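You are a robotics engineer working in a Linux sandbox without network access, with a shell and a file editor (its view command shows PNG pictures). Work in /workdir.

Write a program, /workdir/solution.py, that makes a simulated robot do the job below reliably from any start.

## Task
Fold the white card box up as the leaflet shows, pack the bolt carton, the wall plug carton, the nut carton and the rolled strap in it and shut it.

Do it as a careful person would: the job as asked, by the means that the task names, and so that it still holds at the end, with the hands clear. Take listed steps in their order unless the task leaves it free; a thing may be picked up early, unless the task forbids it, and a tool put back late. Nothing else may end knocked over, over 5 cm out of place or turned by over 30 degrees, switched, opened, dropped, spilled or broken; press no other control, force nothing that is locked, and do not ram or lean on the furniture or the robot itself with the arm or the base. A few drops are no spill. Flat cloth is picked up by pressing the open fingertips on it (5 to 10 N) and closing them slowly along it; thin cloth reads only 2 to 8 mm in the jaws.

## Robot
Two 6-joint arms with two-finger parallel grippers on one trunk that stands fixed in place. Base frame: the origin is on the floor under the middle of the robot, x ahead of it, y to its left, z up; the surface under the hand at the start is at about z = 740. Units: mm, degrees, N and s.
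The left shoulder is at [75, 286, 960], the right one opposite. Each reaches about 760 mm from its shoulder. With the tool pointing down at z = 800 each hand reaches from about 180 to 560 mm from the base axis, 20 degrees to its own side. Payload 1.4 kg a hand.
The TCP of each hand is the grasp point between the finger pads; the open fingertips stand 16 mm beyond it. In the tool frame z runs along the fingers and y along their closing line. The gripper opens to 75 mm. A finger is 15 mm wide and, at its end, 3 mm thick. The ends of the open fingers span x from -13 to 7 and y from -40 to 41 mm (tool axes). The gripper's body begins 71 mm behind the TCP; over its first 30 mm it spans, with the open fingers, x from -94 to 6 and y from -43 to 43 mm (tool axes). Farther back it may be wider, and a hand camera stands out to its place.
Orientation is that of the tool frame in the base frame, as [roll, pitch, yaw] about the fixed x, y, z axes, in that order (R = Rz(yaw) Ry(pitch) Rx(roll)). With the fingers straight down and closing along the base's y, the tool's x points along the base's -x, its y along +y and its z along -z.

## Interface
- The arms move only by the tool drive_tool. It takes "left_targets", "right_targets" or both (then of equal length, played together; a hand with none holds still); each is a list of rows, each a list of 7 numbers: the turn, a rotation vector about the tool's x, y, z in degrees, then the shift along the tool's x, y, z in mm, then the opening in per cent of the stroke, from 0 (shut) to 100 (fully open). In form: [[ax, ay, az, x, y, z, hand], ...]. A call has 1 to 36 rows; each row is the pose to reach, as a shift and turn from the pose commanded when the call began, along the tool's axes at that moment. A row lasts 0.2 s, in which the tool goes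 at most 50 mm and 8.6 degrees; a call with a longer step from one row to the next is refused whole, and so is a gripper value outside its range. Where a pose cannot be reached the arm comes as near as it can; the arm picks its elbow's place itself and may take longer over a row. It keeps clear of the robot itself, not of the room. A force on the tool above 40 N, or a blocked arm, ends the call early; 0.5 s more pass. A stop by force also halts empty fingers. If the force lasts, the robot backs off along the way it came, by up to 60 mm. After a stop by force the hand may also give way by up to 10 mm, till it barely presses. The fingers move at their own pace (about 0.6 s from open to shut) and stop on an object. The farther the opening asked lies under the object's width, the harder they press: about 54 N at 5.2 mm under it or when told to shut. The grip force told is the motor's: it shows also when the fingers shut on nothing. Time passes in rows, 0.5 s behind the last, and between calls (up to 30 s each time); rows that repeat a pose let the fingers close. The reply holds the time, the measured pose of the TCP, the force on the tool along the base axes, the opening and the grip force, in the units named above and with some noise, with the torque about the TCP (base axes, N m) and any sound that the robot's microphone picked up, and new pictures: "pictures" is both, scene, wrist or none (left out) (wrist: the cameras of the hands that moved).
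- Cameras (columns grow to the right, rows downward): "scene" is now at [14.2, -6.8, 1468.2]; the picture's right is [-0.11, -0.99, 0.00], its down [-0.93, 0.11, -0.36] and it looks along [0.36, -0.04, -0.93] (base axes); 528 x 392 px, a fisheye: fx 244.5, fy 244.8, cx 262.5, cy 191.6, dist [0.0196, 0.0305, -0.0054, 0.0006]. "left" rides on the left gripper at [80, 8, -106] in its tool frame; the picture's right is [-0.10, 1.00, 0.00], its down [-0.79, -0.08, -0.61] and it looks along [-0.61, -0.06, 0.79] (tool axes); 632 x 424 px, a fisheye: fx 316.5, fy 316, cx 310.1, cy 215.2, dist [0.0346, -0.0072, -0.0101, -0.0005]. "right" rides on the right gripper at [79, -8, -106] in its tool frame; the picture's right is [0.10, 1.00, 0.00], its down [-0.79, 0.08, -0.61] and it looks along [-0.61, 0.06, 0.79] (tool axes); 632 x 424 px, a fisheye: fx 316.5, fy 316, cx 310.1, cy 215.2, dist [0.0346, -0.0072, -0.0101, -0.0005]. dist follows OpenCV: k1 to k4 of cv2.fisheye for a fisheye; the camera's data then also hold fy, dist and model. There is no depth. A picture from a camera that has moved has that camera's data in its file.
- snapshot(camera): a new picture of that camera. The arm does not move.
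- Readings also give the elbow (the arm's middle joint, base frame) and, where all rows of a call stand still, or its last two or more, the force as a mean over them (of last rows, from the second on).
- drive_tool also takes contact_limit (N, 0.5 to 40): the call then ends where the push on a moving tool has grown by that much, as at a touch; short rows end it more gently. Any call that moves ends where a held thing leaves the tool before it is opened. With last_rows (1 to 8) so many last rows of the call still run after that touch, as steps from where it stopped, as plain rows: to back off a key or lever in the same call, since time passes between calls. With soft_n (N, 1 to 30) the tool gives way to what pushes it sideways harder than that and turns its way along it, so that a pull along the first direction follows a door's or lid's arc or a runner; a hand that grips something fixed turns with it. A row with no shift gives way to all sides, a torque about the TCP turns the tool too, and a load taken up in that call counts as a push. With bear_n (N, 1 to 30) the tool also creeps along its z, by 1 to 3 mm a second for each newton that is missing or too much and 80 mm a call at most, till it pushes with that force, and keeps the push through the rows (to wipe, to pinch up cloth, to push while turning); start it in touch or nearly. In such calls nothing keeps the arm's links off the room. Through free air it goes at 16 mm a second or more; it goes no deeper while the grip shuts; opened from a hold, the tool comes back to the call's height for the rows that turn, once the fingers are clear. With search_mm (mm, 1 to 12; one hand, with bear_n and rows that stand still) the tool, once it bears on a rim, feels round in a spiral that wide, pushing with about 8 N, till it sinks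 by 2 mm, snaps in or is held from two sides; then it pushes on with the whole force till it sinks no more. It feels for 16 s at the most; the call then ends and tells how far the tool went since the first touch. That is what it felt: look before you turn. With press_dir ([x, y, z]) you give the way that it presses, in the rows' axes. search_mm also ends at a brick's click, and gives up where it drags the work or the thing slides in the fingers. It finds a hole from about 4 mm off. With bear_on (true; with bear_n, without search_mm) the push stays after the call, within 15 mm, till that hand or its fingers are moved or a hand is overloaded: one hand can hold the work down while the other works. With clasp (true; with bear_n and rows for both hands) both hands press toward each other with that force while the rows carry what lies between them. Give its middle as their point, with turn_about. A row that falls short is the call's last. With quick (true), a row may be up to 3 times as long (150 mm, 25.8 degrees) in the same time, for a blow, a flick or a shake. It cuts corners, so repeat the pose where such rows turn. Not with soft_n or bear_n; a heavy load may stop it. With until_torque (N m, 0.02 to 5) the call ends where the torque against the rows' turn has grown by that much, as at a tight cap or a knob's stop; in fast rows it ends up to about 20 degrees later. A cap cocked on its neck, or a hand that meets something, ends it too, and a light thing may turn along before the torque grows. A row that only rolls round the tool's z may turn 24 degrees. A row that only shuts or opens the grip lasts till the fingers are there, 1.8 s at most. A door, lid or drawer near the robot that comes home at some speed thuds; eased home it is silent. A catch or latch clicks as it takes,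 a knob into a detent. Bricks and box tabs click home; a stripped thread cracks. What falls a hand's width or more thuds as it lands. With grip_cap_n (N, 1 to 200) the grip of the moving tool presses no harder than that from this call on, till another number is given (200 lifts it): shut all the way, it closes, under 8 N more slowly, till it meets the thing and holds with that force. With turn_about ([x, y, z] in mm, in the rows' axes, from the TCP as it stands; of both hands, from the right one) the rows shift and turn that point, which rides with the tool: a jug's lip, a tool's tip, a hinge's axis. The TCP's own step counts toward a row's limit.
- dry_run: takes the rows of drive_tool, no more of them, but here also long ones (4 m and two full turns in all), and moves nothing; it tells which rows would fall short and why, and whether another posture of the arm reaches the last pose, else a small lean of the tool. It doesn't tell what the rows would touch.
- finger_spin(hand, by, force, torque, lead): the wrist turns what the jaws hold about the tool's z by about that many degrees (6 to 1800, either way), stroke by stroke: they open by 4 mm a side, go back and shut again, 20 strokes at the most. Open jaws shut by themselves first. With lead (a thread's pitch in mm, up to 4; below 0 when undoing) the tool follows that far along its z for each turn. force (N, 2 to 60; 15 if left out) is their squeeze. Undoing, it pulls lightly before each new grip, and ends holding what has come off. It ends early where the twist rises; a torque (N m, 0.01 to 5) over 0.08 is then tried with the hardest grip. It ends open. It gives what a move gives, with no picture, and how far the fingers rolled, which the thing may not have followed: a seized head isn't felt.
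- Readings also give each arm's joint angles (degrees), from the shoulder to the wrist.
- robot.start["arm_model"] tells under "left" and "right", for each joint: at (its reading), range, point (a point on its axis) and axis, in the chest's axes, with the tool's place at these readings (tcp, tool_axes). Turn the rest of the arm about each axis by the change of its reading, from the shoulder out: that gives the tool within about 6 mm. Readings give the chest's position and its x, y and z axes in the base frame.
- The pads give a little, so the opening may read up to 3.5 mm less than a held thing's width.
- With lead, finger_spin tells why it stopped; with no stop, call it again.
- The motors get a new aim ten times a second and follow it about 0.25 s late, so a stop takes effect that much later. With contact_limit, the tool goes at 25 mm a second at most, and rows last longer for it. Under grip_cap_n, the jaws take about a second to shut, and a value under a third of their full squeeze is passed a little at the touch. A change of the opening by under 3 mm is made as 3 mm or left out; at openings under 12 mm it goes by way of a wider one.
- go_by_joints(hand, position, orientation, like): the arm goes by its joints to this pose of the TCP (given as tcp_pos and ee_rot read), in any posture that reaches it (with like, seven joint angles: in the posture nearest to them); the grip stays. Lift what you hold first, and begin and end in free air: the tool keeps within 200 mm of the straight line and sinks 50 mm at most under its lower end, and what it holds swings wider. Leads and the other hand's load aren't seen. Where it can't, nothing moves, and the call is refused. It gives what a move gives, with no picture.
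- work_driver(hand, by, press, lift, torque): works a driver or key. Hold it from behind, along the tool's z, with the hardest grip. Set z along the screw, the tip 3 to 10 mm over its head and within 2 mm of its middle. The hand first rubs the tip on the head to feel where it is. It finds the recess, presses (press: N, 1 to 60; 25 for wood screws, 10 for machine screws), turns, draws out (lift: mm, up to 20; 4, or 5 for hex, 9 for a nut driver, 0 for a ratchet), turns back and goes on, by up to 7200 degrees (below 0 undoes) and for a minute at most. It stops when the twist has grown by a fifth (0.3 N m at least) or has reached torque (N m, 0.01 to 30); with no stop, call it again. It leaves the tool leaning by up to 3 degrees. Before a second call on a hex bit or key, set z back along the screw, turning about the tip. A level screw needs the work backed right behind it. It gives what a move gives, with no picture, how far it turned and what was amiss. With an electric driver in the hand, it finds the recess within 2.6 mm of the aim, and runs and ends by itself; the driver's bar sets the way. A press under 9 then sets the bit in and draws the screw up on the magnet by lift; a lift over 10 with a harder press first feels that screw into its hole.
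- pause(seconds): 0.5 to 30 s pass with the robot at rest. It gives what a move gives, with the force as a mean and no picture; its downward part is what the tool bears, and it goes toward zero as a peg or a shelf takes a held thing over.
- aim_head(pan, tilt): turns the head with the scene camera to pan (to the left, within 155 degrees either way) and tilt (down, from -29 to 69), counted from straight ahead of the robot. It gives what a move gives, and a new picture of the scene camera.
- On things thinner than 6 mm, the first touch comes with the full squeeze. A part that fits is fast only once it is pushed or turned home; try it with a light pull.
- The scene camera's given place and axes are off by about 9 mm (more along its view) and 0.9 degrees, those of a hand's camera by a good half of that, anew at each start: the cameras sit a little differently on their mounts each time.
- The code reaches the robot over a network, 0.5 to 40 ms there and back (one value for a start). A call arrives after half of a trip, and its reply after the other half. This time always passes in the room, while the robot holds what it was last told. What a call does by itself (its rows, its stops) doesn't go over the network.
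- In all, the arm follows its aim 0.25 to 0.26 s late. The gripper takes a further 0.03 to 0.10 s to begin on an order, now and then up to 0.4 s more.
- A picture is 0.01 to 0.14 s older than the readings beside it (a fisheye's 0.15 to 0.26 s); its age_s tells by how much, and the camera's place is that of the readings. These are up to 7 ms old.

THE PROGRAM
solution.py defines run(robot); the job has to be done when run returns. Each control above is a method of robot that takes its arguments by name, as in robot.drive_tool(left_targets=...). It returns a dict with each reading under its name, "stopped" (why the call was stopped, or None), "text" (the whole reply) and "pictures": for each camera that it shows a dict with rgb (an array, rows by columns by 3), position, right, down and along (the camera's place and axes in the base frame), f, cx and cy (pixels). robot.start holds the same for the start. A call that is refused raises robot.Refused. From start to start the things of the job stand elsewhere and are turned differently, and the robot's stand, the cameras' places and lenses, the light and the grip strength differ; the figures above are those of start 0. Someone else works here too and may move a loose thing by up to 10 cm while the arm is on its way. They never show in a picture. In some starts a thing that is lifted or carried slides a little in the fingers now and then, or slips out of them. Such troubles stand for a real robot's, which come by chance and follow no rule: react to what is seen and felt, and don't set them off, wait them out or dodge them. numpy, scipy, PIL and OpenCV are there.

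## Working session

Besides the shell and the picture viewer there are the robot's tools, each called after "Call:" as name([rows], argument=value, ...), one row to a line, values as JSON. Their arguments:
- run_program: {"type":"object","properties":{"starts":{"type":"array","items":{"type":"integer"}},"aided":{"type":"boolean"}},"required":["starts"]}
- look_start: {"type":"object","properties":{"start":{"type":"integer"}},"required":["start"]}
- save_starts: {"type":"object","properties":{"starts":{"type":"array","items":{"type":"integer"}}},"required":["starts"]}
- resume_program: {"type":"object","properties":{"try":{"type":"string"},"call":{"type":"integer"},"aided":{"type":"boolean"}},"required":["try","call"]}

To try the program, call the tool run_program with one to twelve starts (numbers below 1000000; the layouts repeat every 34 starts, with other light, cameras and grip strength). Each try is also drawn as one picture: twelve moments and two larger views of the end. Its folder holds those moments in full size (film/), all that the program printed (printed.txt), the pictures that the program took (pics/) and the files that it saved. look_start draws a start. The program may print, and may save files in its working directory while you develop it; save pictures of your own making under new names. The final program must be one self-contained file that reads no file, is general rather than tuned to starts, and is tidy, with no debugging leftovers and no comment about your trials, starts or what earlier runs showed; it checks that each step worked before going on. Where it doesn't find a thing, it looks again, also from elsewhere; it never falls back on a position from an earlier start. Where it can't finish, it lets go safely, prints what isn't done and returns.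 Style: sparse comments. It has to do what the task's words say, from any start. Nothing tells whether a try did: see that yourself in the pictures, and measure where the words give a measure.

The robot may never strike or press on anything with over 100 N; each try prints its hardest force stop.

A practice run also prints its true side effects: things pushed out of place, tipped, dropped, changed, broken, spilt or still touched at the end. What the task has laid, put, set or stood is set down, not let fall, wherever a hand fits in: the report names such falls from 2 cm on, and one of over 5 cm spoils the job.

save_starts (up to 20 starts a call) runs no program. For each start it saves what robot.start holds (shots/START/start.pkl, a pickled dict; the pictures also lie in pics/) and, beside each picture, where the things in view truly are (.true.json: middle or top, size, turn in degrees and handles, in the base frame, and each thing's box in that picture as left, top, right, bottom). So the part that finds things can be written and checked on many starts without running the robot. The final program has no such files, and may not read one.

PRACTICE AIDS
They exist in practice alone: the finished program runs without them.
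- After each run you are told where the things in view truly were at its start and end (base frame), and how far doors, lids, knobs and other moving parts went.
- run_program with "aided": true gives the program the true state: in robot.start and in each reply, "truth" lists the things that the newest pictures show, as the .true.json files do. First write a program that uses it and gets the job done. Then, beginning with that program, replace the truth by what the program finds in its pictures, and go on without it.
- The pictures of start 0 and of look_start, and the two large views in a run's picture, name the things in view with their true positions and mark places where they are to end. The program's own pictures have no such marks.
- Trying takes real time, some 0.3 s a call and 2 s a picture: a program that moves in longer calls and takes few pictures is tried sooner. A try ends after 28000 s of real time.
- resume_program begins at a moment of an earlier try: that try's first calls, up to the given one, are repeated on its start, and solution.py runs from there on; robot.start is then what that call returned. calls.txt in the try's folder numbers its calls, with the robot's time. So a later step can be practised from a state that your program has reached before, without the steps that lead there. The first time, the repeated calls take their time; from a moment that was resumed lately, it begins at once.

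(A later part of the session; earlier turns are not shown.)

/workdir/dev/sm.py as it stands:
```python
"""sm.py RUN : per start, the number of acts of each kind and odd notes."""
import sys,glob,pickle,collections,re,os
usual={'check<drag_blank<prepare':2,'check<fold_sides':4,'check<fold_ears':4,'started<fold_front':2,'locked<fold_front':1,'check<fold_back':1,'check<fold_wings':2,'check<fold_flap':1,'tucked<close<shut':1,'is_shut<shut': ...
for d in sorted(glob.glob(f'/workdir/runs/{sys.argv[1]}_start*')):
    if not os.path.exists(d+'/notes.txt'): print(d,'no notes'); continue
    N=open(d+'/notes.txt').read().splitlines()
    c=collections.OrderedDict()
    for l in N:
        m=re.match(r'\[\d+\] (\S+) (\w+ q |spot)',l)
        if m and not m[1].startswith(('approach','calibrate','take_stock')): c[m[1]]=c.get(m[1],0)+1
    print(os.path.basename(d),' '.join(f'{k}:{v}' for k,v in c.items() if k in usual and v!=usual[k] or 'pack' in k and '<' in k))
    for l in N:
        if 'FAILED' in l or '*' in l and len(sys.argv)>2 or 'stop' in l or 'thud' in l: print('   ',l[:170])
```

Call:
run_program(starts=[68,70,72,73,81,84,100,101], aided=true)

```text
start 68: the program ran to its end; ended at 850 s after 381 calls; force stops 0; side effects: none; picture: runs/080_start68/film.png
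truly, at the start (base frame, mm): white card box middle [452.0, 74.0, 741.0], turned -4.0 degrees; bolt carton middle [624.0, -226.0, 763.0], turned -79.0 degrees; white card box inside top [453.0, 76.0, 743.0], turned -4.0 degrees; wall plug carton middle [557.0, -260.0, 763.0], turned -79.0 degrees; nut carton middle [476.0, -225.0, 763.0], turned -79.0 degrees; rolled strap middle [431.0, -311.0, 763.0], turned -79.0 degrees; white card box left front ear middle [318.0, -19.0, 741.0], turned to -0.0 degrees (shut 90.0, open 0.0); white card box left side middle [325.0, 84.0, 741.0], turned to 0.0 degrees (shut 90.0, open 0.0); wax tin middle [420.0, -415.0, 761.0], turned -90.0 degrees; white card box left back ear middle [332.0, 186.0, 741.0], turned to 0.0 degrees (shut 90.0, open 0.0); fittings board middle [522.0, -247.0, 746.0], turned -79.0 degrees; white card box front wall middle [445.0, -29.0, 741.0], turned to -0.0 degrees (shut 90.0, open 0.0); wax pad middle [380.0, -488.0, 750.0], turned -90.0 degrees; white card box wall top middle [443.0, -58.0, 741.0], turned to -0.0 degrees (shut 90.0, open 0.0); white card box inner wall middle [441.0, -88.0, 741.0], turned to -0.0 degrees (shut 90.0, open 0.0); white card box back wall middle [460.0, 178.0, 741.0], turned to -0.0 degrees (shut 90.0, open 0.0)
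truly, at the end (base frame, mm): wax pad middle [380.0, -488.0, 750.0], turned -90.0 degrees; wax tin lid middle [420.0, -560.0, 746.0], turned -90.0 degrees; wax tin middle [420.0, -415.0, 761.0], turned -90.0 degrees; white card box back wall middle [410.0, 242.0, 768.0], turned to 88.7 degrees (shut 90.0, open 0.0); duster middle [620.0, -496.0, 762.0], its own corners [[696.0, -574.0, 741.0], [727.0, -462.0, 743.0], [573.0, -438.0, 741.0], [548.0, -629.0, 741.0]], 28% lying open; white card box left lid wing middle [320.0, 160.0, 773.0], turned to 88.0 degrees (shut 90.0, open 0.0); white card box lid middle [417.0, 172.0, 793.0], turned to 92.1 degrees (shut 90.0, open 0.0); white card box left side middle [316.0, 156.0, 768.0], turned to 89.4 degrees (shut 90.0, open 0.0); fittings board middle [522.0, -247.0, 746.0], turned -79.0 degrees; white card box right side middle [519.0, 175.0, 768.0], turned to 89.4 degrees (shut 90.0, open 0.0)
truly, parts that move: white card box left front ear turns from 90 (shut) to 0 (open) degrees: -0 at the start, -8.9 to 151.9 on the way, 89.6 at the end; white card box left side turns from 90 (shut) to 0 (open) degrees: 0 at the start, 0 to 139 on the way, 89.4 at the end; white card box left back ear turns from 90 (shut) to 0 (open) degrees: 0 at the start, -8.9 to 152.3 on the way, 90.2 at the end; white card box front wall turns from 90 (shut) to 0 (open) degrees: -0 at the start, -5.4 to 90.5 on the way, 89.5 at the end; white card box wall top turns from 90 (shut) to 0 (open) degrees: -0 at the start, -0.1 to 97.4 on the way, 86.2 at the end; white card box inner wall turns from 90 (shut) to 0 (open) degrees: -0 at the start, -0.1 to 110 on the way, 93.1 at the end; white card box back wall turns from 90 (shut) to 0 (open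) degrees: -0 at the start, -1.3 to 90.5 on the way, 88.7 at the end; white card box left lid wing turns from 90 (shut) to 0 (open) degrees: 0 at the start, 0 to 145.2 on the way, 88 at the end
all steps done

start 70: the program ran to its end; ended at 1096 s after 505 calls; force stops 0; side effects: strap coil was dropped, not set down; rolled strap was let fall 5 cm into its place; picture: runs/080_start70/film.png
truly, at the start (base frame, mm): white card box middle [378.0, 232.0, 741.0], turned 1.0 degrees; bolt carton middle [556.0, -107.0, 763.0], turned -96.0 degrees; white card box inside top [378.0, 233.0, 743.0], turned 1.0 degrees; wall plug carton middle [481.0, -119.0, 763.0], turned -96.0 degrees; nut carton middle [415.0, -61.0, 763.0], turned -96.0 degrees; rolled strap middle [346.0, -128.0, 763.0], turned -96.0 degrees; wax tin middle [370.0, -265.0, 761.0], turned -90.0 degrees; fittings board middle [451.0, -95.0, 746.0], turned -96.0 degrees; white card box left front ear middle [251.0, 127.0, 741.0], turned to -0.0 degrees (shut 90.0, open 0.0); white card box front wall middle [379.0, 128.0, 741.0], turned to -0.0 degrees (shut 90.0, open 0.0); white card box wall top middle [380.0, 99.0, 741.0], turned to -0.0 degrees (shut 90.0, open 0.0); wax pad middle [330.0, -338.0, 750.0], turned -90.0 degrees; white card box left side middle [250.0, 230.0, 741.0], turned to -0.0 degrees (shut 90.0, open 0.0); white card box inner wall middle [380.0, 69.0, 741.0], turned to -0.0 degrees (shut 90.0, open 0.0); white card box left back ear middle [248.0, 332.0, 741.0], turned to 0.0 degrees (shut 90.0, open 0.0); wax tin lid middle [370.0, -410.0, 746.0], turned -90.0 degrees
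truly, at the end (base frame, mm): white card box middle [407.0, 242.0, 741.0], turned -10.0 degrees; bolt carton middle [366.0, 216.0, 754.0], turned 171.0 degrees; white card box inside top [407.0, 244.0, 743.0], turned -10.0 degrees; wall plug carton middle [365.0, 276.0, 754.0], turned 171.0 degrees; nut carton middle [442.0, 260.0, 754.0], turned 171.0 degrees; rolled strap middle [470.0, 206.0, 754.0], turned 7.0 degrees; white card box left lid wing middle [322.0, 334.0, 851.0], turned to 85.1 degrees (shut 90.0, open 0.0); white card box lid middle [423.0, 337.0, 852.0], turned to 52.3 degrees (shut 90.0, open 0.0); white card box lid flap middle [417.0, 304.0, 933.0], turned to 48.1 degrees (shut 90.0, open 0.0); wax tin lid middle [370.0, -410.0, 746.0], turned -90.0 degrees; white card box left back ear middle [348.0, 327.0, 768.0], turned to 88.3 degrees (shut 90.0, open 0.0); white card box back wall middle [423.0, 335.0, 762.0], turned to 49.4 degrees (shut 90.0, open 0.0); wax pad middle [330.0, -338.0, 750.0], turned -90.0 degrees; white card box left side middle [306.0, 259.0, 768.0], turned to 89.0 degrees (shut 90.0, open 0.0); white card box right lid wing middle [517.0, 300.0, 851.0], turned to 85.2 degrees (shut 90.0, open 0.0); white card box right back ear middle [491.0, 303.0, 768.0], turned to 87.9 degrees (shut 90.0, open 0.0)
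truly, parts that move: white card box left front ear turns from 90 (shut) to 0 (open) degrees: -0 at the start, -6.3 to 151.6 on the way, 89.6 at the end; white card box front wall turns from 90 (shut) to 0 (open) degrees: -0 at the start, -3.8 to 90.5 on the way, 89.5 at the end; white card box wall top turns from 90 (shut) to 0 (open) degrees: -0 at the start, -0.2 to 96.9 on the way, 83.9 at the end; white card box left side turns from 90 (shut) to 0 (open) degrees: -0 at the start, -0 to 137.7 on the way, 89 at the end; white card box inner wall turns from 90 (shut) to 0 (open) degrees: -0 at the start, -0 to 110.2 on the way, 95.3 at the end; white card box left back ear turns from 90 (shut) to 0 (open) degrees: 0 at the start, -6.3 to 152.5 on the way, 88.3 at the end; white card box left lid wing turns from 90 (shut) to 0 (open) degrees: 0 at the start, 0 to 146.6 on the way, 85.1 at the end; white card box lid flap turns from 90 (shut) to 0 (open) degrees: 0 at the start, -11.8 to 101.6 on the way, 48.1 at the end
FAILED in pack Failed('the box is out of reach')
FAILED in shut Failed('the box has been moved')
FAILED in shut Failed('the front wall could not be gripped')
FAILED in shut Failed('the front wall could not be gripped')
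FAILED in shut Failed('the front wall could not be gripped')
Stopped: the front wall could not be gripped. Not done: shutting the lid.

start 72: the program ran to its end; ended at 860 s after 380 calls; force stops 0; side effects: none; picture: runs/080_start72/film.png
truly, at the start (base frame, mm): white card box middle [415.0, 117.0, 741.0], turned 2.0 degrees; bolt carton middle [552.0, -265.0, 763.0], turned -107.0 degrees; white card box inside top [414.0, 119.0, 743.0], turned 2.0 degrees; wall plug carton middle [476.0, -264.0, 763.0], turned -107.0 degrees; nut carton middle [422.0, -195.0, 763.0], turned -107.0 degrees; rolled strap middle [342.0, -250.0, 763.0], turned -107.0 degrees; white card box left front ear middle [291.0, 9.0, 741.0], turned to -0.0 degrees (shut 90.0, open 0.0); white card box left side middle [287.0, 112.0, 741.0], turned to 0.0 degrees (shut 90.0, open 0.0); white card box front wall middle [419.0, 14.0, 741.0], turned to -0.0 degrees (shut 90.0, open 0.0); wax pad middle [330.0, -488.0, 750.0], turned -90.0 degrees; white card box wall top middle [420.0, -16.0, 741.0], turned to -0.0 degrees (shut 90.0, open 0.0); white card box left back ear middle [282.0, 214.0, 741.0], turned to 0.0 degrees (shut 90.0, open 0.0); white card box inner wall middle [422.0, -45.0, 741.0], turned to -0.0 degrees (shut 90.0, open 0.0); wax tin lid middle [370.0, -560.0, 746.0], turned -90.0 degrees; wax tin middle [370.0, -415.0, 761.0], turned -90.0 degrees; white card box back wall middle [410.0, 221.0, 741.0], turned to -0.0 degrees (shut 90.0, open 0.0)
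truly, at the end (base frame, mm): wax pad middle [330.0, -488.0, 750.0], turned -90.0 degrees; wax tin lid middle [370.0, -560.0, 746.0], turned -90.0 degrees; wax tin middle [370.0, -415.0, 761.0], turned -90.0 degrees; white card box back wall middle [391.0, 250.0, 768.0], turned to 88.3 degrees (shut 90.0, open 0.0); duster middle [570.0, -496.0, 762.0], its own corners [[646.0, -574.0, 741.0], [677.0, -462.0, 743.0], [523.0, -438.0, 741.0], [498.0, -629.0, 741.0]], 28% lying open; fittings board middle [451.0, -235.0, 746.0], turned -107.0 degrees; white card box left lid wing middle [301.0, 166.0, 772.0], turned to 88.0 degrees (shut 90.0, open 0.0); white card box lid middle [398.0, 179.0, 793.0], turned to 93.1 degrees (shut 90.0, open 0.0); white card box left side middle [297.0, 162.0, 768.0], turned to 89.5 degrees (shut 90.0, open 0.0); white card box right side middle [500.0, 183.0, 768.0], turned to 89.5 degrees (shut 90.0, open 0.0)
truly, parts that move: white card box left front ear turns from 90 (shut) to 0 (open) degrees: -0 at the start, -11.2 to 151.8 on the way, 89.6 at the end; white card box left side turns from 90 (shut) to 0 (open) degrees: 0 at the start, 0 to 140.1 on the way, 89.5 at the end; white card box front wall turns from 90 (shut) to 0 (open) degrees: -0 at the start, -5.4 to 90.5 on the way, 89.5 at the end; white card box wall top turns from 90 (shut) to 0 (open) degrees: -0 at the start, -0.1 to 97.2 on the way, 85.8 at the end; white card box left back ear turns from 90 (shut) to 0 (open) degrees: 0 at the start, -11.2 to 151.4 on the way, 90.2 at the end; white card box inner wall turns from 90 (shut) to 0 (open) degrees: -0 at the start, -0 to 109.9 on the way, 93.4 at the end; white card box back wall turns from 90 (shut) to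 0 (open) degrees: -0 at the start, -1.4 to 90.5 on the way, 88.3 at the end; white card box lid flap turns from 90 (shut) to 0 (open) degrees: 0 at the start, -12.2 to 108.9 on the way, 86.8 at the end
FAILED in pack Failed('the right arm cannot reach [ 557. -263.  821.]')
all steps done

start 73: the program ran to its end; ended at 900 s after 409 calls; force stops 0; side effects: none; picture: runs/080_start73/film.png
truly, at the start (base frame, mm): white card box middle [474.0, 98.0, 741.0], turned 15.0 degrees; bolt carton middle [614.0, -214.0, 763.0], turned -92.0 degrees; white card box inside top [473.0, 99.0, 743.0], turned 15.0 degrees; wall plug carton middle [540.0, -232.0, 763.0], turned -92.0 degrees; nut carton middle [470.0, -179.0, 763.0], turned -92.0 degrees; rolled strap middle [406.0, -252.0, 763.0], turned -92.0 degrees; white card box left side middle [350.0, 64.0, 741.0], turned to 0.0 degrees (shut 90.0, open 0.0); white card box left back ear middle [323.0, 163.0, 741.0], turned to 0.0 degrees (shut 90.0, open 0.0); white card box left front ear middle [378.0, -35.0, 741.0], turned to -0.0 degrees (shut 90.0, open 0.0); fittings board middle [509.0, -211.0, 746.0], turned -92.0 degrees; wax tin middle [420.0, -365.0, 761.0], turned -90.0 degrees; white card box back wall middle [447.0, 197.0, 741.0], turned to -0.0 degrees (shut 90.0, open 0.0); white card box left lid wing middle [307.0, 264.0, 741.0], turned to 0.0 degrees (shut 90.0, open 0.0); white card box inner wall middle [517.0, -59.0, 741.0], turned to -0.0 degrees (shut 90.0, open 0.0); white card box front wall middle [501.0, -2.0, 741.0], turned to -0.0 degrees (shut 90.0, open 0.0); white card box wall top middle [509.0, -31.0, 741.0], turned to -0.0 degrees (shut 90.0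, open 0.0)
truly, at the end (base frame, mm): wax pad middle [380.0, -438.0, 750.0], turned -90.0 degrees; wax tin lid middle [420.0, -510.0, 746.0], turned -90.0 degrees; wax tin middle [420.0, -365.0, 761.0], turned -90.0 degrees; white card box back wall middle [406.0, 246.0, 768.0], turned to 88.5 degrees (shut 90.0, open 0.0); duster middle [620.0, -446.0, 762.0], its own corners [[696.0, -524.0, 741.0], [727.0, -412.0, 743.0], [573.0, -388.0, 741.0], [548.0, -579.0, 741.0]], 28% lying open; white card box left lid wing middle [316.0, 163.0, 773.0], turned to 88.0 degrees (shut 90.0, open 0.0); white card box lid middle [413.0, 176.0, 793.0], turned to 92.4 degrees (shut 90.0, open 0.0); white card box left side middle [312.0, 159.0, 768.0], turned to 89.4 degrees (shut 90.0, open 0.0); fittings board middle [509.0, -211.0, 746.0], turned -92.0 degrees; white card box right side middle [515.0, 180.0, 768.0], turned to 89.4 degrees (shut 90.0, open 0.0)
truly, parts that move: white card box left side turns from 90 (shut) to 0 (open) degrees: 0 at the start, 0 to 136.8 on the way, 89.4 at the end; white card box left back ear turns from 90 (shut) to 0 (open) degrees: 0 at the start, -4.4 to 152.7 on the way, 90.6 at the end; white card box left front ear turns from 90 (shut) to 0 (open) degrees: -0 at the start, -4.4 to 151.8 on the way, 89.6 at the end; white card box back wall turns from 90 (shut) to 0 (open) degrees: -0 at the start, -1.3 to 90.5 on the way, 88.5 at the end; white card box left lid wing turns from 90 (shut) to 0 (open) degrees: 0 at the start, 0 to 144.3 on the way, 88 at the end; white card box inner wall turns from 90 (shut) to 0 (open) degrees: -0 at the start, -1.6 to 109.5 on the way, 95.8 at the end; white card box front wall turns from 90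 (shut) to 0 (open) degrees: -0 at the start, -3.5 to 91 on the way, 89.5 at the end; white card box wall top turns from 90 (shut) to 0 (open) degrees: -0 at the start, -0.3 to 93 on the way, 83.4 at the end
all steps done

start 81: the program ran to its end; ended at 875 s after 390 calls; force stops 1, the hardest at 40 N; side effects: none; picture: runs/080_start81/film.png
truly, at the start (base frame, mm): white card box middle [405.0, 223.0, 741.0], turned 1.0 degrees; bolt carton middle [688.0, -135.0, 763.0], turned -83.0 degrees; white card box inside top [405.0, 225.0, 743.0], turned 1.0 degrees; wall plug carton middle [618.0, -164.0, 763.0], turned -83.0 degrees; nut carton middle [540.0, -123.0, 763.0], turned -83.0 degrees; rolled strap middle [489.0, -205.0, 763.0], turned -83.0 degrees; white card box left front ear middle [279.0, 119.0, 741.0], turned to -0.0 degrees (shut 90.0, open 0.0); white card box front wall middle [407.0, 120.0, 741.0], turned to -0.0 degrees (shut 90.0, open 0.0); white card box wall top middle [407.0, 90.0, 741.0], turned to -0.0 degrees (shut 90.0, open 0.0); white card box inner wall middle [408.0, 60.0, 741.0], turned to -0.0 degrees (shut 90.0, open 0.0); white card box left side middle [277.0, 221.0, 741.0], turned to 0.0 degrees (shut 90.0, open 0.0); white card box right front ear middle [535.0, 122.0, 741.0], turned to -0.0 degrees (shut 90.0, open 0.0); white card box left back ear middle [276.0, 324.0, 741.0], turned to 0.0 degrees (shut 90.0, open 0.0); white card box back wall middle [404.0, 326.0, 741.0], turned to -0.0 degrees (shut 90.0, open 0.0); wax tin middle [370.0, -315.0, 761.0], turned -90.0 degrees; white card box right side middle [533.0, 225.0, 741.0], turned to 0.0 degrees (shut 90.0, open 0.0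)
truly, at the end (base frame, mm): wax tin lid middle [370.0, -460.0, 746.0], turned -90.0 degrees; wax pad middle [330.0, -388.0, 750.0], turned -90.0 degrees; wax tin middle [370.0, -315.0, 761.0], turned -90.0 degrees; white card box back wall middle [403.0, 248.0, 768.0], turned to 88.5 degrees (shut 90.0, open 0.0); duster middle [570.0, -396.0, 762.0], its own corners [[646.0, -474.0, 741.0], [677.0, -361.0, 743.0], [523.0, -338.0, 741.0], [499.0, -528.0, 741.0]], 28% lying open; white card box left lid wing middle [314.0, 164.0, 773.0], turned to 88.0 degrees (shut 90.0, open 0.0); white card box lid middle [411.0, 178.0, 794.0], turned to 92.1 degrees (shut 90.0, open 0.0); white card box left side middle [310.0, 161.0, 768.0], turned to 89.3 degrees (shut 90.0, open 0.0); white card box right side middle [513.0, 182.0, 768.0], turned to 89.3 degrees (shut 90.0, open 0.0)
truly, parts that move: white card box left front ear turns from 90 (shut) to 0 (open) degrees: -0 at the start, -5.3 to 151.8 on the way, 89.6 at the end; white card box front wall turns from 90 (shut) to 0 (open) degrees: -0 at the start, -3.7 to 90.5 on the way, 89.5 at the end; white card box wall top turns from 90 (shut) to 0 (open) degrees: -0 at the start, -0.1 to 97.1 on the way, 85.8 at the end; white card box inner wall turns from 90 (shut) to 0 (open) degrees: -0 at the start, -0 to 109.4 on the way, 93.4 at the end; white card box left side turns from 90 (shut) to 0 (open) degrees: 0 at the start, 0 to 137.3 on the way, 89.3 at the end; white card box right front ear turns from 90 (shut) to 0 (open) degrees: -0 at the start, -13.9 to 150.9 on the way, 89.6 at the end; white card box left back ear turns from 90 (shut) to 0 (open) degrees: 0 at the start, -5.3 to 152.6 on the way, 90.3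 at the end; white card box back wall turns from 90 (shut) to 0 (open) degrees: -0 at the start, -1.3 to 90.5 on the way, 88.5 at the end
all steps done

start 84: the program ran to its end; ended at 903 s after 420 calls; force stops 0; side effects: none; picture: runs/080_start84/film.png
truly, at the start (base frame, mm): white card box middle [516.0, -6.0, 741.0], turned 20.0 degrees; bolt carton middle [696.0, -264.0, 763.0], turned -77.0 degrees; white card box inside top [515.0, -4.0, 743.0], turned 20.0 degrees; wall plug carton middle [630.0, -300.0, 763.0], turned -77.0 degrees; nut carton middle [548.0, -268.0, 763.0], turned -77.0 degrees; rolled strap middle [506.0, -354.0, 763.0], turned -77.0 degrees; white card box left back ear middle [360.0, 47.0, 741.0], turned to 0.0 degrees (shut 90.0, open 0.0); white card box left lid wing middle [336.0, 147.0, 741.0], turned to 0.0 degrees (shut 90.0, open 0.0); white card box left side middle [395.0, -49.0, 741.0], turned to 0.0 degrees (shut 90.0, open 0.0); white card box back wall middle [480.0, 91.0, 741.0], turned to -0.0 degrees (shut 90.0, open 0.0); white card box lid middle [447.0, 184.0, 741.0], turned to -0.0 degrees (shut 90.0, open 0.0); white card box left front ear middle [431.0, -146.0, 741.0], turned to -0.0 degrees (shut 90.0, open 0.0); white card box lid flap middle [415.0, 271.0, 741.0], turned to 0.0 degrees (shut 90.0, open 0.0); wax tin middle [470.0, -465.0, 761.0], turned -90.0 degrees; white card box front wall middle [551.0, -103.0, 741.0], turned to -0.0 degrees (shut 90.0, open 0.0); white card box right lid wing middle [556.0, 227.0, 741.0], turned to 0.0 degrees (shut 90.0, open 0.0)
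truly, at the end (base frame, mm): wax pad middle [430.0, -538.0, 750.0], turned -90.0 degrees; wax tin middle [470.0, -465.0, 761.0], turned -90.0 degrees; wax tin lid middle [470.0, -610.0, 746.0], turned -90.0 degrees; white card box back wall middle [418.0, 246.0, 768.0], turned to 87.7 degrees (shut 90.0, open 0.0); white card box left lid wing middle [327.0, 164.0, 773.0], turned to 88.0 degrees (shut 90.0, open 0.0); white card box left side middle [324.0, 159.0, 768.0], turned to 89.4 degrees (shut 90.0, open 0.0); white card box lid middle [424.0, 175.0, 793.0], turned to 93.1 degrees (shut 90.0, open 0.0); duster middle [670.0, -546.0, 762.0], its own corners [[746.0, -624.0, 741.0], [777.0, -512.0, 743.0], [623.0, -488.0, 741.0], [598.0, -679.0, 741.0]], 28% lying open; fittings board middle [594.0, -288.0, 746.0], turned -77.0 degrees
truly, parts that move: white card box left back ear turns from 90 (shut) to 0 (open) degrees: 0 at the start, -2 to 152.9 on the way, 89.7 at the end; white card box left lid wing turns from 90 (shut) to 0 (open) degrees: 0 at the start, 0 to 144.5 on the way, 88 at the end; white card box left side turns from 90 (shut) to 0 (open) degrees: 0 at the start, 0 to 135.4 on the way, 89.4 at the end; white card box back wall turns from 90 (shut) to 0 (open) degrees: -0 at the start, -1.3 to 90.5 on the way, 87.7 at the end; white card box lid turns from 90 (shut) to 0 (open) degrees: -0 at the start, -3.3 to 93.1 on the way, 93.1 at the end; white card box left front ear turns from 90 (shut) to 0 (open) degrees: -0 at the start, -2 to 151.7 on the way, 89.6 at the end; white card box lid flap turns from 90 (shut) to 0 (open) degrees: 0 at the start, -12.5 to 109.2 on the way, 86.7 at the end; white card box front wall turns from 90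 (shut) to 0 (open) degrees: -0 at the start, -4.9 to 90.5 on the way, 89.5 at the end
FAILED in prepare Failed('the box has been moved')
all steps done

start 100: the program ran to its end; ended at 911 s after 421 calls; force stops 1, the hardest at 40 N; side effects: none; picture: runs/080_start100/film.png
truly, at the start (base frame, mm): white card box middle [397.0, 108.0, 741.0], turned 3.0 degrees; bolt carton middle [400.0, -248.0, 763.0], turned 90.0 degrees; white card box inside top [397.0, 110.0, 743.0], turned 3.0 degrees; wall plug carton middle [473.0, -228.0, 763.0], turned 90.0 degrees; nut carton middle [545.0, -278.0, 763.0], turned 90.0 degrees; rolled strap middle [606.0, -203.0, 763.0], turned 90.0 degrees; wax tin lid middle [320.0, -560.0, 746.0], turned -90.0 degrees; white card box left front ear middle [274.0, -1.0, 741.0], turned to -0.0 degrees (shut 90.0, open 0.0); white card box left side middle [269.0, 102.0, 741.0], turned to 0.0 degrees (shut 90.0, open 0.0); wax pad middle [280.0, -488.0, 750.0], turned -90.0 degrees; white card box front wall middle [402.0, 5.0, 741.0], turned to -0.0 degrees (shut 90.0, open 0.0); white card box wall top middle [403.0, -25.0, 741.0], turned to -0.0 degrees (shut 90.0, open 0.0); wax tin middle [320.0, -415.0, 761.0], turned -90.0 degrees; white card box left back ear middle [264.0, 204.0, 741.0], turned to 0.0 degrees (shut 90.0, open 0.0); white card box inner wall middle [405.0, -54.0, 741.0], turned to -0.0 degrees (shut 90.0, open 0.0); white card box back wall middle [392.0, 211.0, 741.0], turned to -0.0 degrees (shut 90.0, open 0.0)
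truly, at the end (base frame, mm): wax pad middle [280.0, -488.0, 750.0], turned -90.0 degrees; wax tin lid middle [320.0, -560.0, 746.0], turned -90.0 degrees; wax tin middle [320.0, -415.0, 761.0], turned -90.0 degrees; duster middle [520.0, -496.0, 762.0], its own corners [[596.0, -574.0, 741.0], [627.0, -462.0, 743.0], [473.0, -438.0, 741.0], [448.0, -629.0, 741.0]], 28% lying open; white card box back wall middle [400.0, 238.0, 768.0], turned to 87.7 degrees (shut 90.0, open 0.0); white card box left lid wing middle [310.0, 156.0, 771.0], turned to 88.0 degrees (shut 90.0, open 0.0); white card box lid middle [407.0, 168.0, 792.0], turned to 94.5 degrees (shut 90.0, open 0.0); white card box left side middle [306.0, 151.0, 768.0], turned to 89.7 degrees (shut 90.0, open 0.0); fittings board middle [505.0, -248.0, 746.0], turned 90.0 degrees; white card box right side middle [509.0, 170.0, 768.0], turned to 89.7 degrees (shut 90.0, open 0.0)
truly, parts that move: white card box left front ear turns from 90 (shut) to 0 (open) degrees: -0 at the start, -19.9 to 151.8 on the way, 89.6 at the end; white card box left side turns from 90 (shut) to 0 (open) degrees: 0 at the start, 0 to 143.4 on the way, 89.7 at the end; white card box front wall turns from 90 (shut) to 0 (open) degrees: -0 at the start, -4.6 to 90.5 on the way, 89.5 at the end; white card box wall top turns from 90 (shut) to 0 (open) degrees: -0 at the start, -0.3 to 97.6 on the way, 85.5 at the end; white card box left back ear turns from 90 (shut) to 0 (open) degrees: 0 at the start, -19.9 to 151.9 on the way, 89.6 at the end; white card box inner wall turns from 90 (shut) to 0 (open) degrees: -0 at the start, -0 to 109 on the way, 93.7 at the end; white card box back wall turns from 90 (shut) to 0 (open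) degrees: -0 at the start, -1.4 to 90.5 on the way, 87.7 at the end; white card box lid flap turns from 90 (shut) to 0 (open) degrees: 0 at the start, -13.4 to 109.3 on the way, 85.3 at the end
all steps done

start 101: the program ran to its end; ended at 889 s after 414 calls; force stops 1, the hardest at 40 N; side effects: none; picture: runs/080_start101/film.png
truly, at the start (base frame, mm): white card box middle [450.0, 274.0, 741.0], turned -16.0 degrees; bolt carton middle [615.0, -112.0, 763.0], turned -99.0 degrees; white card box inside top [451.0, 275.0, 743.0], turned -16.0 degrees; wall plug carton middle [539.0, -121.0, 763.0], turned -99.0 degrees; nut carton middle [476.0, -60.0, 763.0], turned -99.0 degrees; rolled strap middle [404.0, -124.0, 763.0], turned -99.0 degrees; white card box left front ear middle [298.0, 212.0, 741.0], turned to -0.0 degrees (shut 90.0, open 0.0); white card box left side middle [327.0, 310.0, 741.0], turned to -0.0 degrees (shut 90.0, open 0.0); white card box front wall middle [421.0, 174.0, 741.0], turned to -0.0 degrees (shut 90.0, open 0.0); white card box wall top middle [412.0, 146.0, 741.0], turned to -0.0 degrees (shut 90.0, open 0.0); white card box inner wall middle [404.0, 118.0, 741.0], turned to -0.0 degrees (shut 90.0, open 0.0); wax tin middle [420.0, -265.0, 761.0], turned -90.0 degrees; white card box left back ear middle [356.0, 408.0, 741.0], turned to 0.0 degrees (shut 90.0, open 0.0); fittings board middle [511.0, -96.0, 746.0], turned -99.0 degrees; white card box back wall middle [479.0, 373.0, 741.0], turned to -0.0 degrees (shut 90.0, open 0.0); wax pad middle [380.0, -338.0, 750.0], turned -90.0 degrees
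truly, at the end (base frame, mm): wax tin lid middle [420.0, -410.0, 746.0], turned -90.0 degrees; wax pad middle [380.0, -338.0, 750.0], turned -90.0 degrees; wax tin middle [420.0, -265.0, 761.0], turned -90.0 degrees; white card box back wall middle [392.0, 258.0, 768.0], turned to 88.4 degrees (shut 90.0, open 0.0); white card box left lid wing middle [305.0, 172.0, 773.0], turned to 88.0 degrees (shut 90.0, open 0.0); white card box lid middle [401.0, 188.0, 793.0], turned to 92.6 degrees (shut 90.0, open 0.0); white card box left side middle [301.0, 168.0, 768.0], turned to 89.4 degrees (shut 90.0, open 0.0); duster middle [620.0, -346.0, 762.0], its own corners [[696.0, -424.0, 741.0], [727.0, -312.0, 743.0], [573.0, -288.0, 741.0], [548.0, -479.0, 741.0]], 28% lying open; white card box right side middle [503.0, 196.0, 768.0], turned to 89.4 degrees (shut 90.0, open 0.0)
truly, parts that move: white card box left front ear turns from 90 (shut) to 0 (open) degrees: -0 at the start, -1 to 151.5 on the way, 89.6 at the end; white card box left side turns from 90 (shut) to 0 (open) degrees: -0 at the start, -0 to 134.7 on the way, 89.4 at the end; white card box front wall turns from 90 (shut) to 0 (open) degrees: -0 at the start, -4.5 to 90.5 on the way, 89.5 at the end; white card box wall top turns from 90 (shut) to 0 (open) degrees: -0 at the start, -0.2 to 98.1 on the way, 87 at the end; white card box inner wall turns from 90 (shut) to 0 (open) degrees: -0 at the start, -1.6 to 109 on the way, 92.2 at the end; white card box left back ear turns from 90 (shut) to 0 (open) degrees: 0 at the start, -1.5 to 152.9 on the way, 89.8 at the end; white card box back wall turns from 90 (shut) to 0 (open) degrees: -0 at the start, -1.3 to 90.5 on the way, 88.4 at the end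; white card box left lid wing turns from 90 (shut) to 0 (open) degrees: 0 at the start, 0 to 144.6 on the way, 88 at the end
all steps done
```

```bash
cd /workdir; python3 dev/sm.py 080 | grep -v "held thing left.*\|^$" | cut -c1-190; echo; sed -n '/== pack/,$p' runs/080_start70/notes.txt | cut -c1-180 | head -90
```

```text
080_start100 check<fold_sides:6 search_item<pack:5 hover<carry<pack:4 carry<pack:4 check<pack:5 pull<carry<pack:1
    [98]   !! hold<fold_sides stopped in row 8 (right hand): the force on the tool passed its limit at 40 N (the readings are from after the stop); the commanded pose is now 
080_start101 check<drag_blank<prepare:3 check<fold_sides:5 started<fold_front:3 search_item<pack:5 hover<carry<pack:4 carry<pack:4 check<pack:5 pull<carry<pack:1
    [108]   !! hold<fold_sides stopped in row 8 (right hand): the force on the tool passed its limit at 40 N (the readings are from after the stop); the commanded pose is now
080_start68 search_item<pack:5 hover<carry<pack:6 check<pack:6 carry<pack:4 pull<carry<pack:1
    [286]   !! carry<pack stopped in row 5 (right hand): the force on the tool changed by as much as was asked; the commanded pose now lies on the row's line, as far along as
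080_start70 check<drag_blank<prepare:1 search_item<pack:10 hover<carry<pack:5 check<pack:6 carry<pack:4 pull<carry<pack:1 is_shut<shut:2
    [312] FAILED Failed('the box is out of reach') 
    [337]   !! lower<carry<pack stopped in row 7 (right hand): the force on the tool changed by as much as was asked; the commanded pose now lies on the row's line, as far al
    [359]   !! lower<carry<pack stopped in row 8 (right hand): the force on the tool changed by as much as was asked; the commanded pose now lies on the row's line, as far al
    [434] FAILED Failed('the box has been moved') 
    [457] FAILED Failed('the front wall could not be gripped') 
    [480] FAILED Failed('the front wall could not be gripped') 
    [503] FAILED Failed('the front wall could not be gripped') 
080_start72 search_item<pack:6 hover<carry<pack:5 carry<pack:4 check<pack:4
    [322] FAILED Failed('the right arm cannot reach [ 557. -263.  821.]') 
080_start73 check<drag_blank<prepare:4 started<fold_front:3 search_item<pack:7 hover<carry<pack:4 carry<pack:4 check<pack:5 pull<carry<pack:1
    [370]   !! lower<carry<pack stopped in row 8 (right hand): the force on the tool changed by as much as was asked; the commanded pose now lies on the row's line, as far al
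080_start81 check<drag_blank<prepare:1 check<fold_sides:5 search_item<pack:7 hover<carry<pack:4 carry<pack:4 check<pack:6 pull<carry<pack:2
    [80]   !! hold<fold_sides stopped in row 8 (right hand): the force on the tool passed its limit at 40 N (the readings are from after the stop); the commanded pose is now 
080_start84 check<drag_blank<prepare:3 started<fold_front:3 search_item<pack:5 hover<carry<pack:4 carry<pack:4 check<pack:6 pull<carry<pack:2
    [27] FAILED Failed('the box has been moved') 
    [339]   !! lower<carry<pack stopped in row 8 (right hand): the force on the tool changed by as much as was asked; the commanded pose now lies on the row's line, as far al

[262] == pack clock 592.9
[267] pack rs q 73 0.63 [360 171  37   0] err [-11.4  13.3   1.5   0. ]
[268] search_item<pack spot bolt carton scene [543. -84. 755.] ('err', array([-12.7,  23.4,   2.6]), 2, 'tilt', 0)
[269] search_item<pack spot wall plug carton scene False False
[271] search_item<pack spot wall plug carton scene [ 475. -100.  755.] ('err', array([-5.6, 19.3,  2.6]), -10, 'tilt', 0)
[272] search_item<pack spot nut carton scene [410. -44. 755.] ('err', array([-4.7, 16.6,  2.6]), -1, 'tilt', 0)
[273] search_item<pack spot rolled strap scene False False
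[275] search_item<pack spot rolled strap scene False False
[278] search_item<pack spot rolled strap right [ 348. -122.  755.] ('err', array([2.4, 6.4, 2.6]), -84, 'tilt', 0)
[280] hover<carry<pack spot rolled strap right [ 347. -129.  755.] ('err', array([ 0.8, -1.2,  2.6]), -84, 'tilt', 0)
[284]   !! ferry<carry<pack stopped in row 33 (right hand): the held thing left the tool; the commanded pose is now the measured one
[287] check<pack spot rolled strap right [470. 111. 743.] ('err', array([-14.3,  14.7,   2.6]), -43, 'tilt', 0)
[290] hover<carry<pack spot rolled strap right [472. 110. 743.] ('err', array([-11.5,  14.3,   2.6]), -43, 'tilt', 0)
[296] carry<pack rs q 42 0.50 [351 188  40   0] err [-10.6  11.5   2.3   0. ] nw=82
[300] check<pack spot rolled strap right [416. 213. 746.] ('err', array([-14.4,  14.1,   2.5]), -55, 'tilt', 0)
[302] hover<carry<pack spot nut carton right [411. -57. 755.] ('err', array([-3.5,  4.2,  2.5]), -1, 'tilt', 0)
[308] carry<pack r q 36 0.62 [350 183  40   0] err [-14.7  10.7   2.1   0. ]
[312] check<pack spot nut carton right [353. 220. 745.] ('err', array([-21.3,   6.9,   2.5]), -1, 'tilt', 0)
[312] FAILED Failed('the box is out of reach') 
[315] == pack clock 698.4
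[317] approach<take_wall<seize r q 49 0.59 [354 183  40   0] err [-12.3  11.1   2.2   0. ]
[324] pack rs q 65 0.57 [358 170  38   0] err [-11.2  12.3   2.1   0. ]
[325] search_item<pack spot bolt carton scene False False
[327] search_item<pack spot bolt carton scene [547. -85. 754.] ('err', array([-9.2, 22. ,  2.4]), 6, 'tilt', 0)
[328] search_item<pack spot wall plug carton scene [476. -98. 754.] ('err', array([-4.9, 20.7,  2.4]), -3, 'tilt', 0)
[330] hover<carry<pack spot wall plug carton right [ 480. -112.  754.] ('err', array([-0.9,  7.5,  2.4]), -1, 'tilt', 0)
[336] carry<pack r q 49 0.60 [357 170  38   0] err [-12.5  11.9   2.1   0. ]
[337]   !! lower<carry<pack stopped in row 7 (right hand): the force on the tool changed by as much as was asked; the commanded pose now lies on the row's line, as far along as t
[340] check<pack spot wall plug carton right [301. 163. 745.] ('err', array([-14.2,   7.5,   2.3]), 4, 'tilt', 0)
[343] hover<pull<carry spot bolt carton right [551. -86. 754.] ('err', array([-5.2, 20.8,  2.3]), 4, 'tilt', 0)
[343]   LOW elbow/gap/limit/plate/block pull<carry<pack right [ 73.3 461.6  30.8  66.    2.9] [16.  54.2 76.1 33.8 88.4 86.4]
[344]   LOW elbow/gap/limit/plate/block pull<carry<pack right [ 76.4 431.3  32.7  66.   -1.8] [ 13.9  37.4 106.   22.8  88.   82.4]
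[349] pull<carry<pack spot bolt carton right [ 479. -128.  754.] ('err', array([-2.3, 14. ,  2.3]), 4, 'tilt', 0)
[350] check<pack spot bolt carton right [ 479. -128.  754.] ('err', array([-2.3, 14. ,  2.3]), 4, 'tilt', 0)
[352] hover<carry<pack spot bolt carton right [ 482. -127.  754.] ('err', array([ 0.5, 14.8,  2.3]), 2, 'tilt', 0)
[358] carry<pack r q 57 0.72 [356 169  38   0] err [-12.8  11.5   2.2   0. ]
[359]   !! lower<carry<pack stopped in row 8 (right hand): the force on the tool changed by as much as was asked; the commanded pose now lies on the row's line, as far along as t
[362] check<pack spot bolt carton right [349. 128. 745.] ('err', array([-9. , 11.7,  2.3]), 1, 'tilt', 0)
[362] == shut clock 799.1
[365] approach<take_wall<seize r q 46 0.55 [358 170  38   0] err [-11.2  11.9   1.8   0. ]
[372] close<shut rs q 54 0.51 [410 171   7   0] err [-11.6  13.8   2.    0. ] flap=60(57)
[383] tuck_flap<close<shut rs q 31 0.51 [411 172   7   0] err [-11.4  12.2   2.6   0. ] back=89(90) lid=61(58) nw=83(87)
[387]   !! tuck_flap<close<shut stopped in row 5 (left hand): the held thing left the tool; the commanded pose is now the measured one
[391] check_flap<close<shut rs q 16 0.52 [412 178   6   0] err [-8.8 18.2  2.2  0. ] lid=88(86) flap=90(49)* nw=83(88)
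[400] is_shut<shut l q 16 0.53 [410 176   7   0] err [-9.2 19.7  1.9  0. ] back=63(59) lid=51(58)* flap=50(44)*
[403] approach<take_wall<seize rs q 39 0.45 [409 171   7   0] err [-10.2  15.    2.4   0. ] back=63(59) lid=52(58)* flap=49(44)
[410] close<shut rs q 37 0.38 [409 168   6   0] err [-10.8  15.5   2.2   0. ] top=88(84) back=62(58) lid=53(58) flap=49(44)
[420] tuck_flap<close<shut rs q 12 0.29 [409 167   7   0] err [-10.9  20.5   2.4   0. ] top=88(84) back=96(90) lid=69(74) flap=43(40) nw=83(88)
[426] check_flap<close<shut rs q -2 -0.07 [411 165   9   0] err [-9.4 19.6  3.6  0. ] top=88(84) back=90(91) lid=88(86) flap=92(31)* nw=83(88)
[434] is_shut<shut ls q 25 0.44 [416 224   6   0] err [-6.2 17.6  2.6  0. ] top=88(84) back=86(83) lid=72(63)* flap=88(43)* nw=83(87)
[434] FAILED Failed('the box has been moved') 
[436] == shut clock 969.0
[439] approach<take_wall<seize rs q -18 -0.23 [416 224   6   0] err [ 8.8 -7.4 14.6  0. ] top=88(84) lid=72(60)* flap=88(64)* nw=83(87)
[446] approach<take_wall<seize rs q -23 -0.29 [416 224   6   0] err [  8.8 -18.4  15.6   0. ] top=88(84) lid=72(52)* flap=88(48)*
[453] approach<take_wall<seize rs q -21 -0.26 [416 224   6   0] err [  8.8 -18.4  15.6   0. ] top=88(84) lid=72(52)* flap=88(48)*
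[457] FAILED Failed('the front wall could not be gripped') 
[459] == shut clock 1011.4
[462] approach<take_wall<seize rs q -22 -0.27 [416 224   6   0] err [  8.8 -18.4  15.6   0. ] top=88(84) lid=72(52)* flap=88(48)*
[469] approach<take_wall<seize rs q -21 -0.27 [416 224   6   0] err [  8.8 -18.4  15.6   0. ] top=88(84) lid=72(52)* flap=88(48)*
[476] approach<take_wall<seize rs q -22 -0.28 [416 224   6   0] err [  8.8 -18.4  15.6   0. ] top=88(84) lid=72(52)* flap=88(48)*
[480] FAILED Failed('the front wall could not be gripped') 
[482] == shut clock 1053.8
[485] approach<take_wall<seize rs q -22 -0.28 [416 224   6   0] err [  8.8 -18.4  15.6   0. ] top=88(84) lid=72(52)* flap=88(48)*
[492] approach<take_wall<seize rs q -23 -0.29 [416 224   6   0] err [  8.8 -18.4  15.6   0. ] top=88(84) lid=72(52)* flap=88(48)*
[499] approach<take_wall<seize rs q -22 -0.27 [416 224   6   0] err [  8.8 -18.4  15.6   0. ] top=88(84) lid=72(52)* flap=88(48)*
[503] FAILED Failed('the front wall could not be gripped') 
```

```bash
cd /workdir; python3 dev/lg.py 080_start70 280 287 r | cut -c1-200; python3 dev/lg.py 080_start70 373 400 lr back,lid,flap | cut -c1-220; python3 dev/pv.py 080_start70 280r 287r 382 383 390 391
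```

```text
280 snaps view<hover<carry right flap=57 fw=85 lid=26 top=87 wall=90 ns=89 inner=92
281 drive carry<pack r: at[-190 -231 19] err[-2 -0 -1] F[-1 1 1] gap 74.9
282 drive grip<carry<pack r: at[-188 -231 18] err[-1 0 -2] F[-0 0 1] gap 47.2
283 drive ferry<carry<pack r: at[-184 -231 58] err[4 -0 1] F[-0 1 -1] gap 47.2
284 drive ferry<carry<pack r: at[27 -104 83] err[-35 -81 0] F[-1 0 0] gap 15.0 stopped in row 33 (right hand): the held thing lef
285 drive back_off<pack r: at[26 -103 84] err[0 0 1] F[0 -0 -0] gap 29.0
286 drive back_off<pack r: at[13 -106 118] err[-1 -1 -2] F[1 -0 -1] gap 29.0
287 snaps view<check<pack right top=87 wall=90 inner=92 nfe=90 fs=89 ns=89 flap=57 fw=85 fbe=88
373 drive travel<lower_lid<close l: at[-86 362 161] err[-1 -2 -3] F[-0 -0 -1] gap 36.0 r: at[-2 -101 30] err[-2 -2 -5] F[0 0 1] gap 0.0
374 drive lower_lid<close<shut l: at[-86 362 161] err[-1 -2 -3] F[-0 0 -0] gap 36.0 r: at[0 -77 37] err[0 2 1] F[-1 -3 2] gap 0.0
375 drive travel<lower_lid<close l: at[1 212 59] err[1 -0 -2] F[-3 -1 1] gap 63.0 r: at[1 -78 35] err[0 2 -1] F[-1 -1 2] gap 0.0
376 go_by anchor<travel<lower_lid l: at[1 212 60] err[1 -0 -1] F[-2 -1 1] gap 63.0 r: at[1 -77 35] err[0 2 -1] F[-1 -2 1] gap 0.0
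377 drive lower_lid<close<shut l: at[-4 128 82] err[-4 1 -2] F[3 2 -0] gap 63.0 r: at[1 -77 35] err[0 2 -1] F[-2 -1 1] gap 0.0
378 drive lower_lid<close<shut l: at[-4 128 82] err[-4 1 -2] F[2 2 -1] gap 63.0 r: at[2 -78 36] err[2 1 -0] F[-2 -3 2] gap 0.0
379 drive lower_lid<close<shut l: at[-4 61 52] err[-4 1 -2] F[-0 4 5] gap 63.3 r: at[2 -77 36] err[1 2 0] F[-2 -3 0] gap 0.0
380 drive lower_lid<close<shut l: at[-4 60 52] err[-4 1 -1] F[-0 4 5] gap 63.3 r: at[0 -126 34] err[0 -2 -2] F[2 1 -2] gap 0.0
381 drive travel<tuck_flap<close l: at[-4 60 52] err[-4 1 -2] F[0 3 5] gap 63.3 r: at[2 -106 138] err[1 1 2] F[4 1 -1] gap 30.4
382 snaps view<tuck_flap<close right back=90 lid=58 flap=57
383 snaps view<tuck_flap<close scene back=90 lid=58 flap=57
384 drive tuck_flap<close<shut l: at[-4 59 52] err[-4 1 -2] F[-0 3 5] gap 63.3 r: at[-3 -76 136] err[-2 0 -1] F[-2 -1 1] gap 30.4
385 drive tuck_flap<close<shut l: at[-4 67 44] err[-3 8 -9] F[-1 10 6] gap 63.3 r: at[-6 -59 60] err[-7 -10 -3] F[0 -14 9] gap 30.1
386 drive tuck_flap<close<shut l: at[-4 67 36] err[-3 9 -5] F[1 12 11] gap 63.3 r: at[-6 -58 60] err[-7 -8 -3] F[-0 -13 7] gap 30.1
387 drive tuck_flap<close<shut l: at[-4 62 37] err[-3 4 -3] F[-1 1 1] gap 61.2 r: at[0 -71 82] err[3 11 -12] F[-0 -0 -1] gap 30.4 stopped in row 5 (left hand): the held thing left 
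388 drive tuck_flap<close<shut l: at[-4 60 36] err[-4 1 -5] F[-0 3 6] gap 61.2 r: at[0 -71 82] err[3 11 -12] F[1 -0 0] gap 30.4
389 drive tuck_flap<close<shut l: at[-4 60 36] err[-4 1 -5] F[-1 4 5] gap 61.2 r: at[-2 -82 94] err[-0 -0 -1] F[3 1 -1] gap 30.4
390 snaps view<check_flap<close right back=87 flap=49 lid=86
391 snaps view<check_flap<close scene back=87 flap=49 lid=86
392 drive press_lid<close<shut l: at[-7 54 36] err[-4 1 -5] F[-1 3 6] gap 61.2 r: at[-0 -87 125] err[3 1 2] F[3 1 -0] gap 0.0
393 drive press_lid<close<shut l: at[-6 54 34] err[-3 1 -7] F[0 2 2] gap 60.9 r: at[-5 -35 62] err[-4 -2 1] F[-4 -3 9] gap 0.0
394 drive press_lid<close<shut l: at[0 101 76] err[4 1 -1] F[0 0 -1] gap 60.9 r: at[-5 -35 62] err[-5 -2 0] F[-5 -5 9] gap 0.0
395 drive lift<press_lid<close l: at[-4 101 79] err[0 2 1] F[0 0 -1] gap 60.9 r: at[1 -32 156] err[1 1 4] F[-0 -1 -0] gap 0.0
396 drive travel<park<is_shut l: at[-4 102 79] err[-0 2 1] F[-0 1 -0] gap 60.9 r: at[-206 -685 164] err[-2 -2 -1] F[1 -1 0] gap 36.0
397 go_by anchor<travel<park l: at[-4 102 79] err[-0 2 1] F[1 -0 -1] gap 60.9 r: at[-206 -683 165] err[-2 -0 0] F[0 -2 -0] gap 36.0
398 drive travel<is_shut<shut l: at[-0 69 151] err[-0 -1 1] F[-0 1 -1] gap 72.4 r: at[-206 -682 165] err[-2 0 0] F[1 -2 -1] gap 36.0
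399 go_by anchor<travel<is_shut l: at[-0 70 151] err[-0 0 1] F[1 0 -2] gap 72.4 r: at[-206 -682 165] err[-2 0 0] F[1 -1 -1] gap 36.0
400 snaps view<is_shut<shut left lid=58 flap=44 back=59
```

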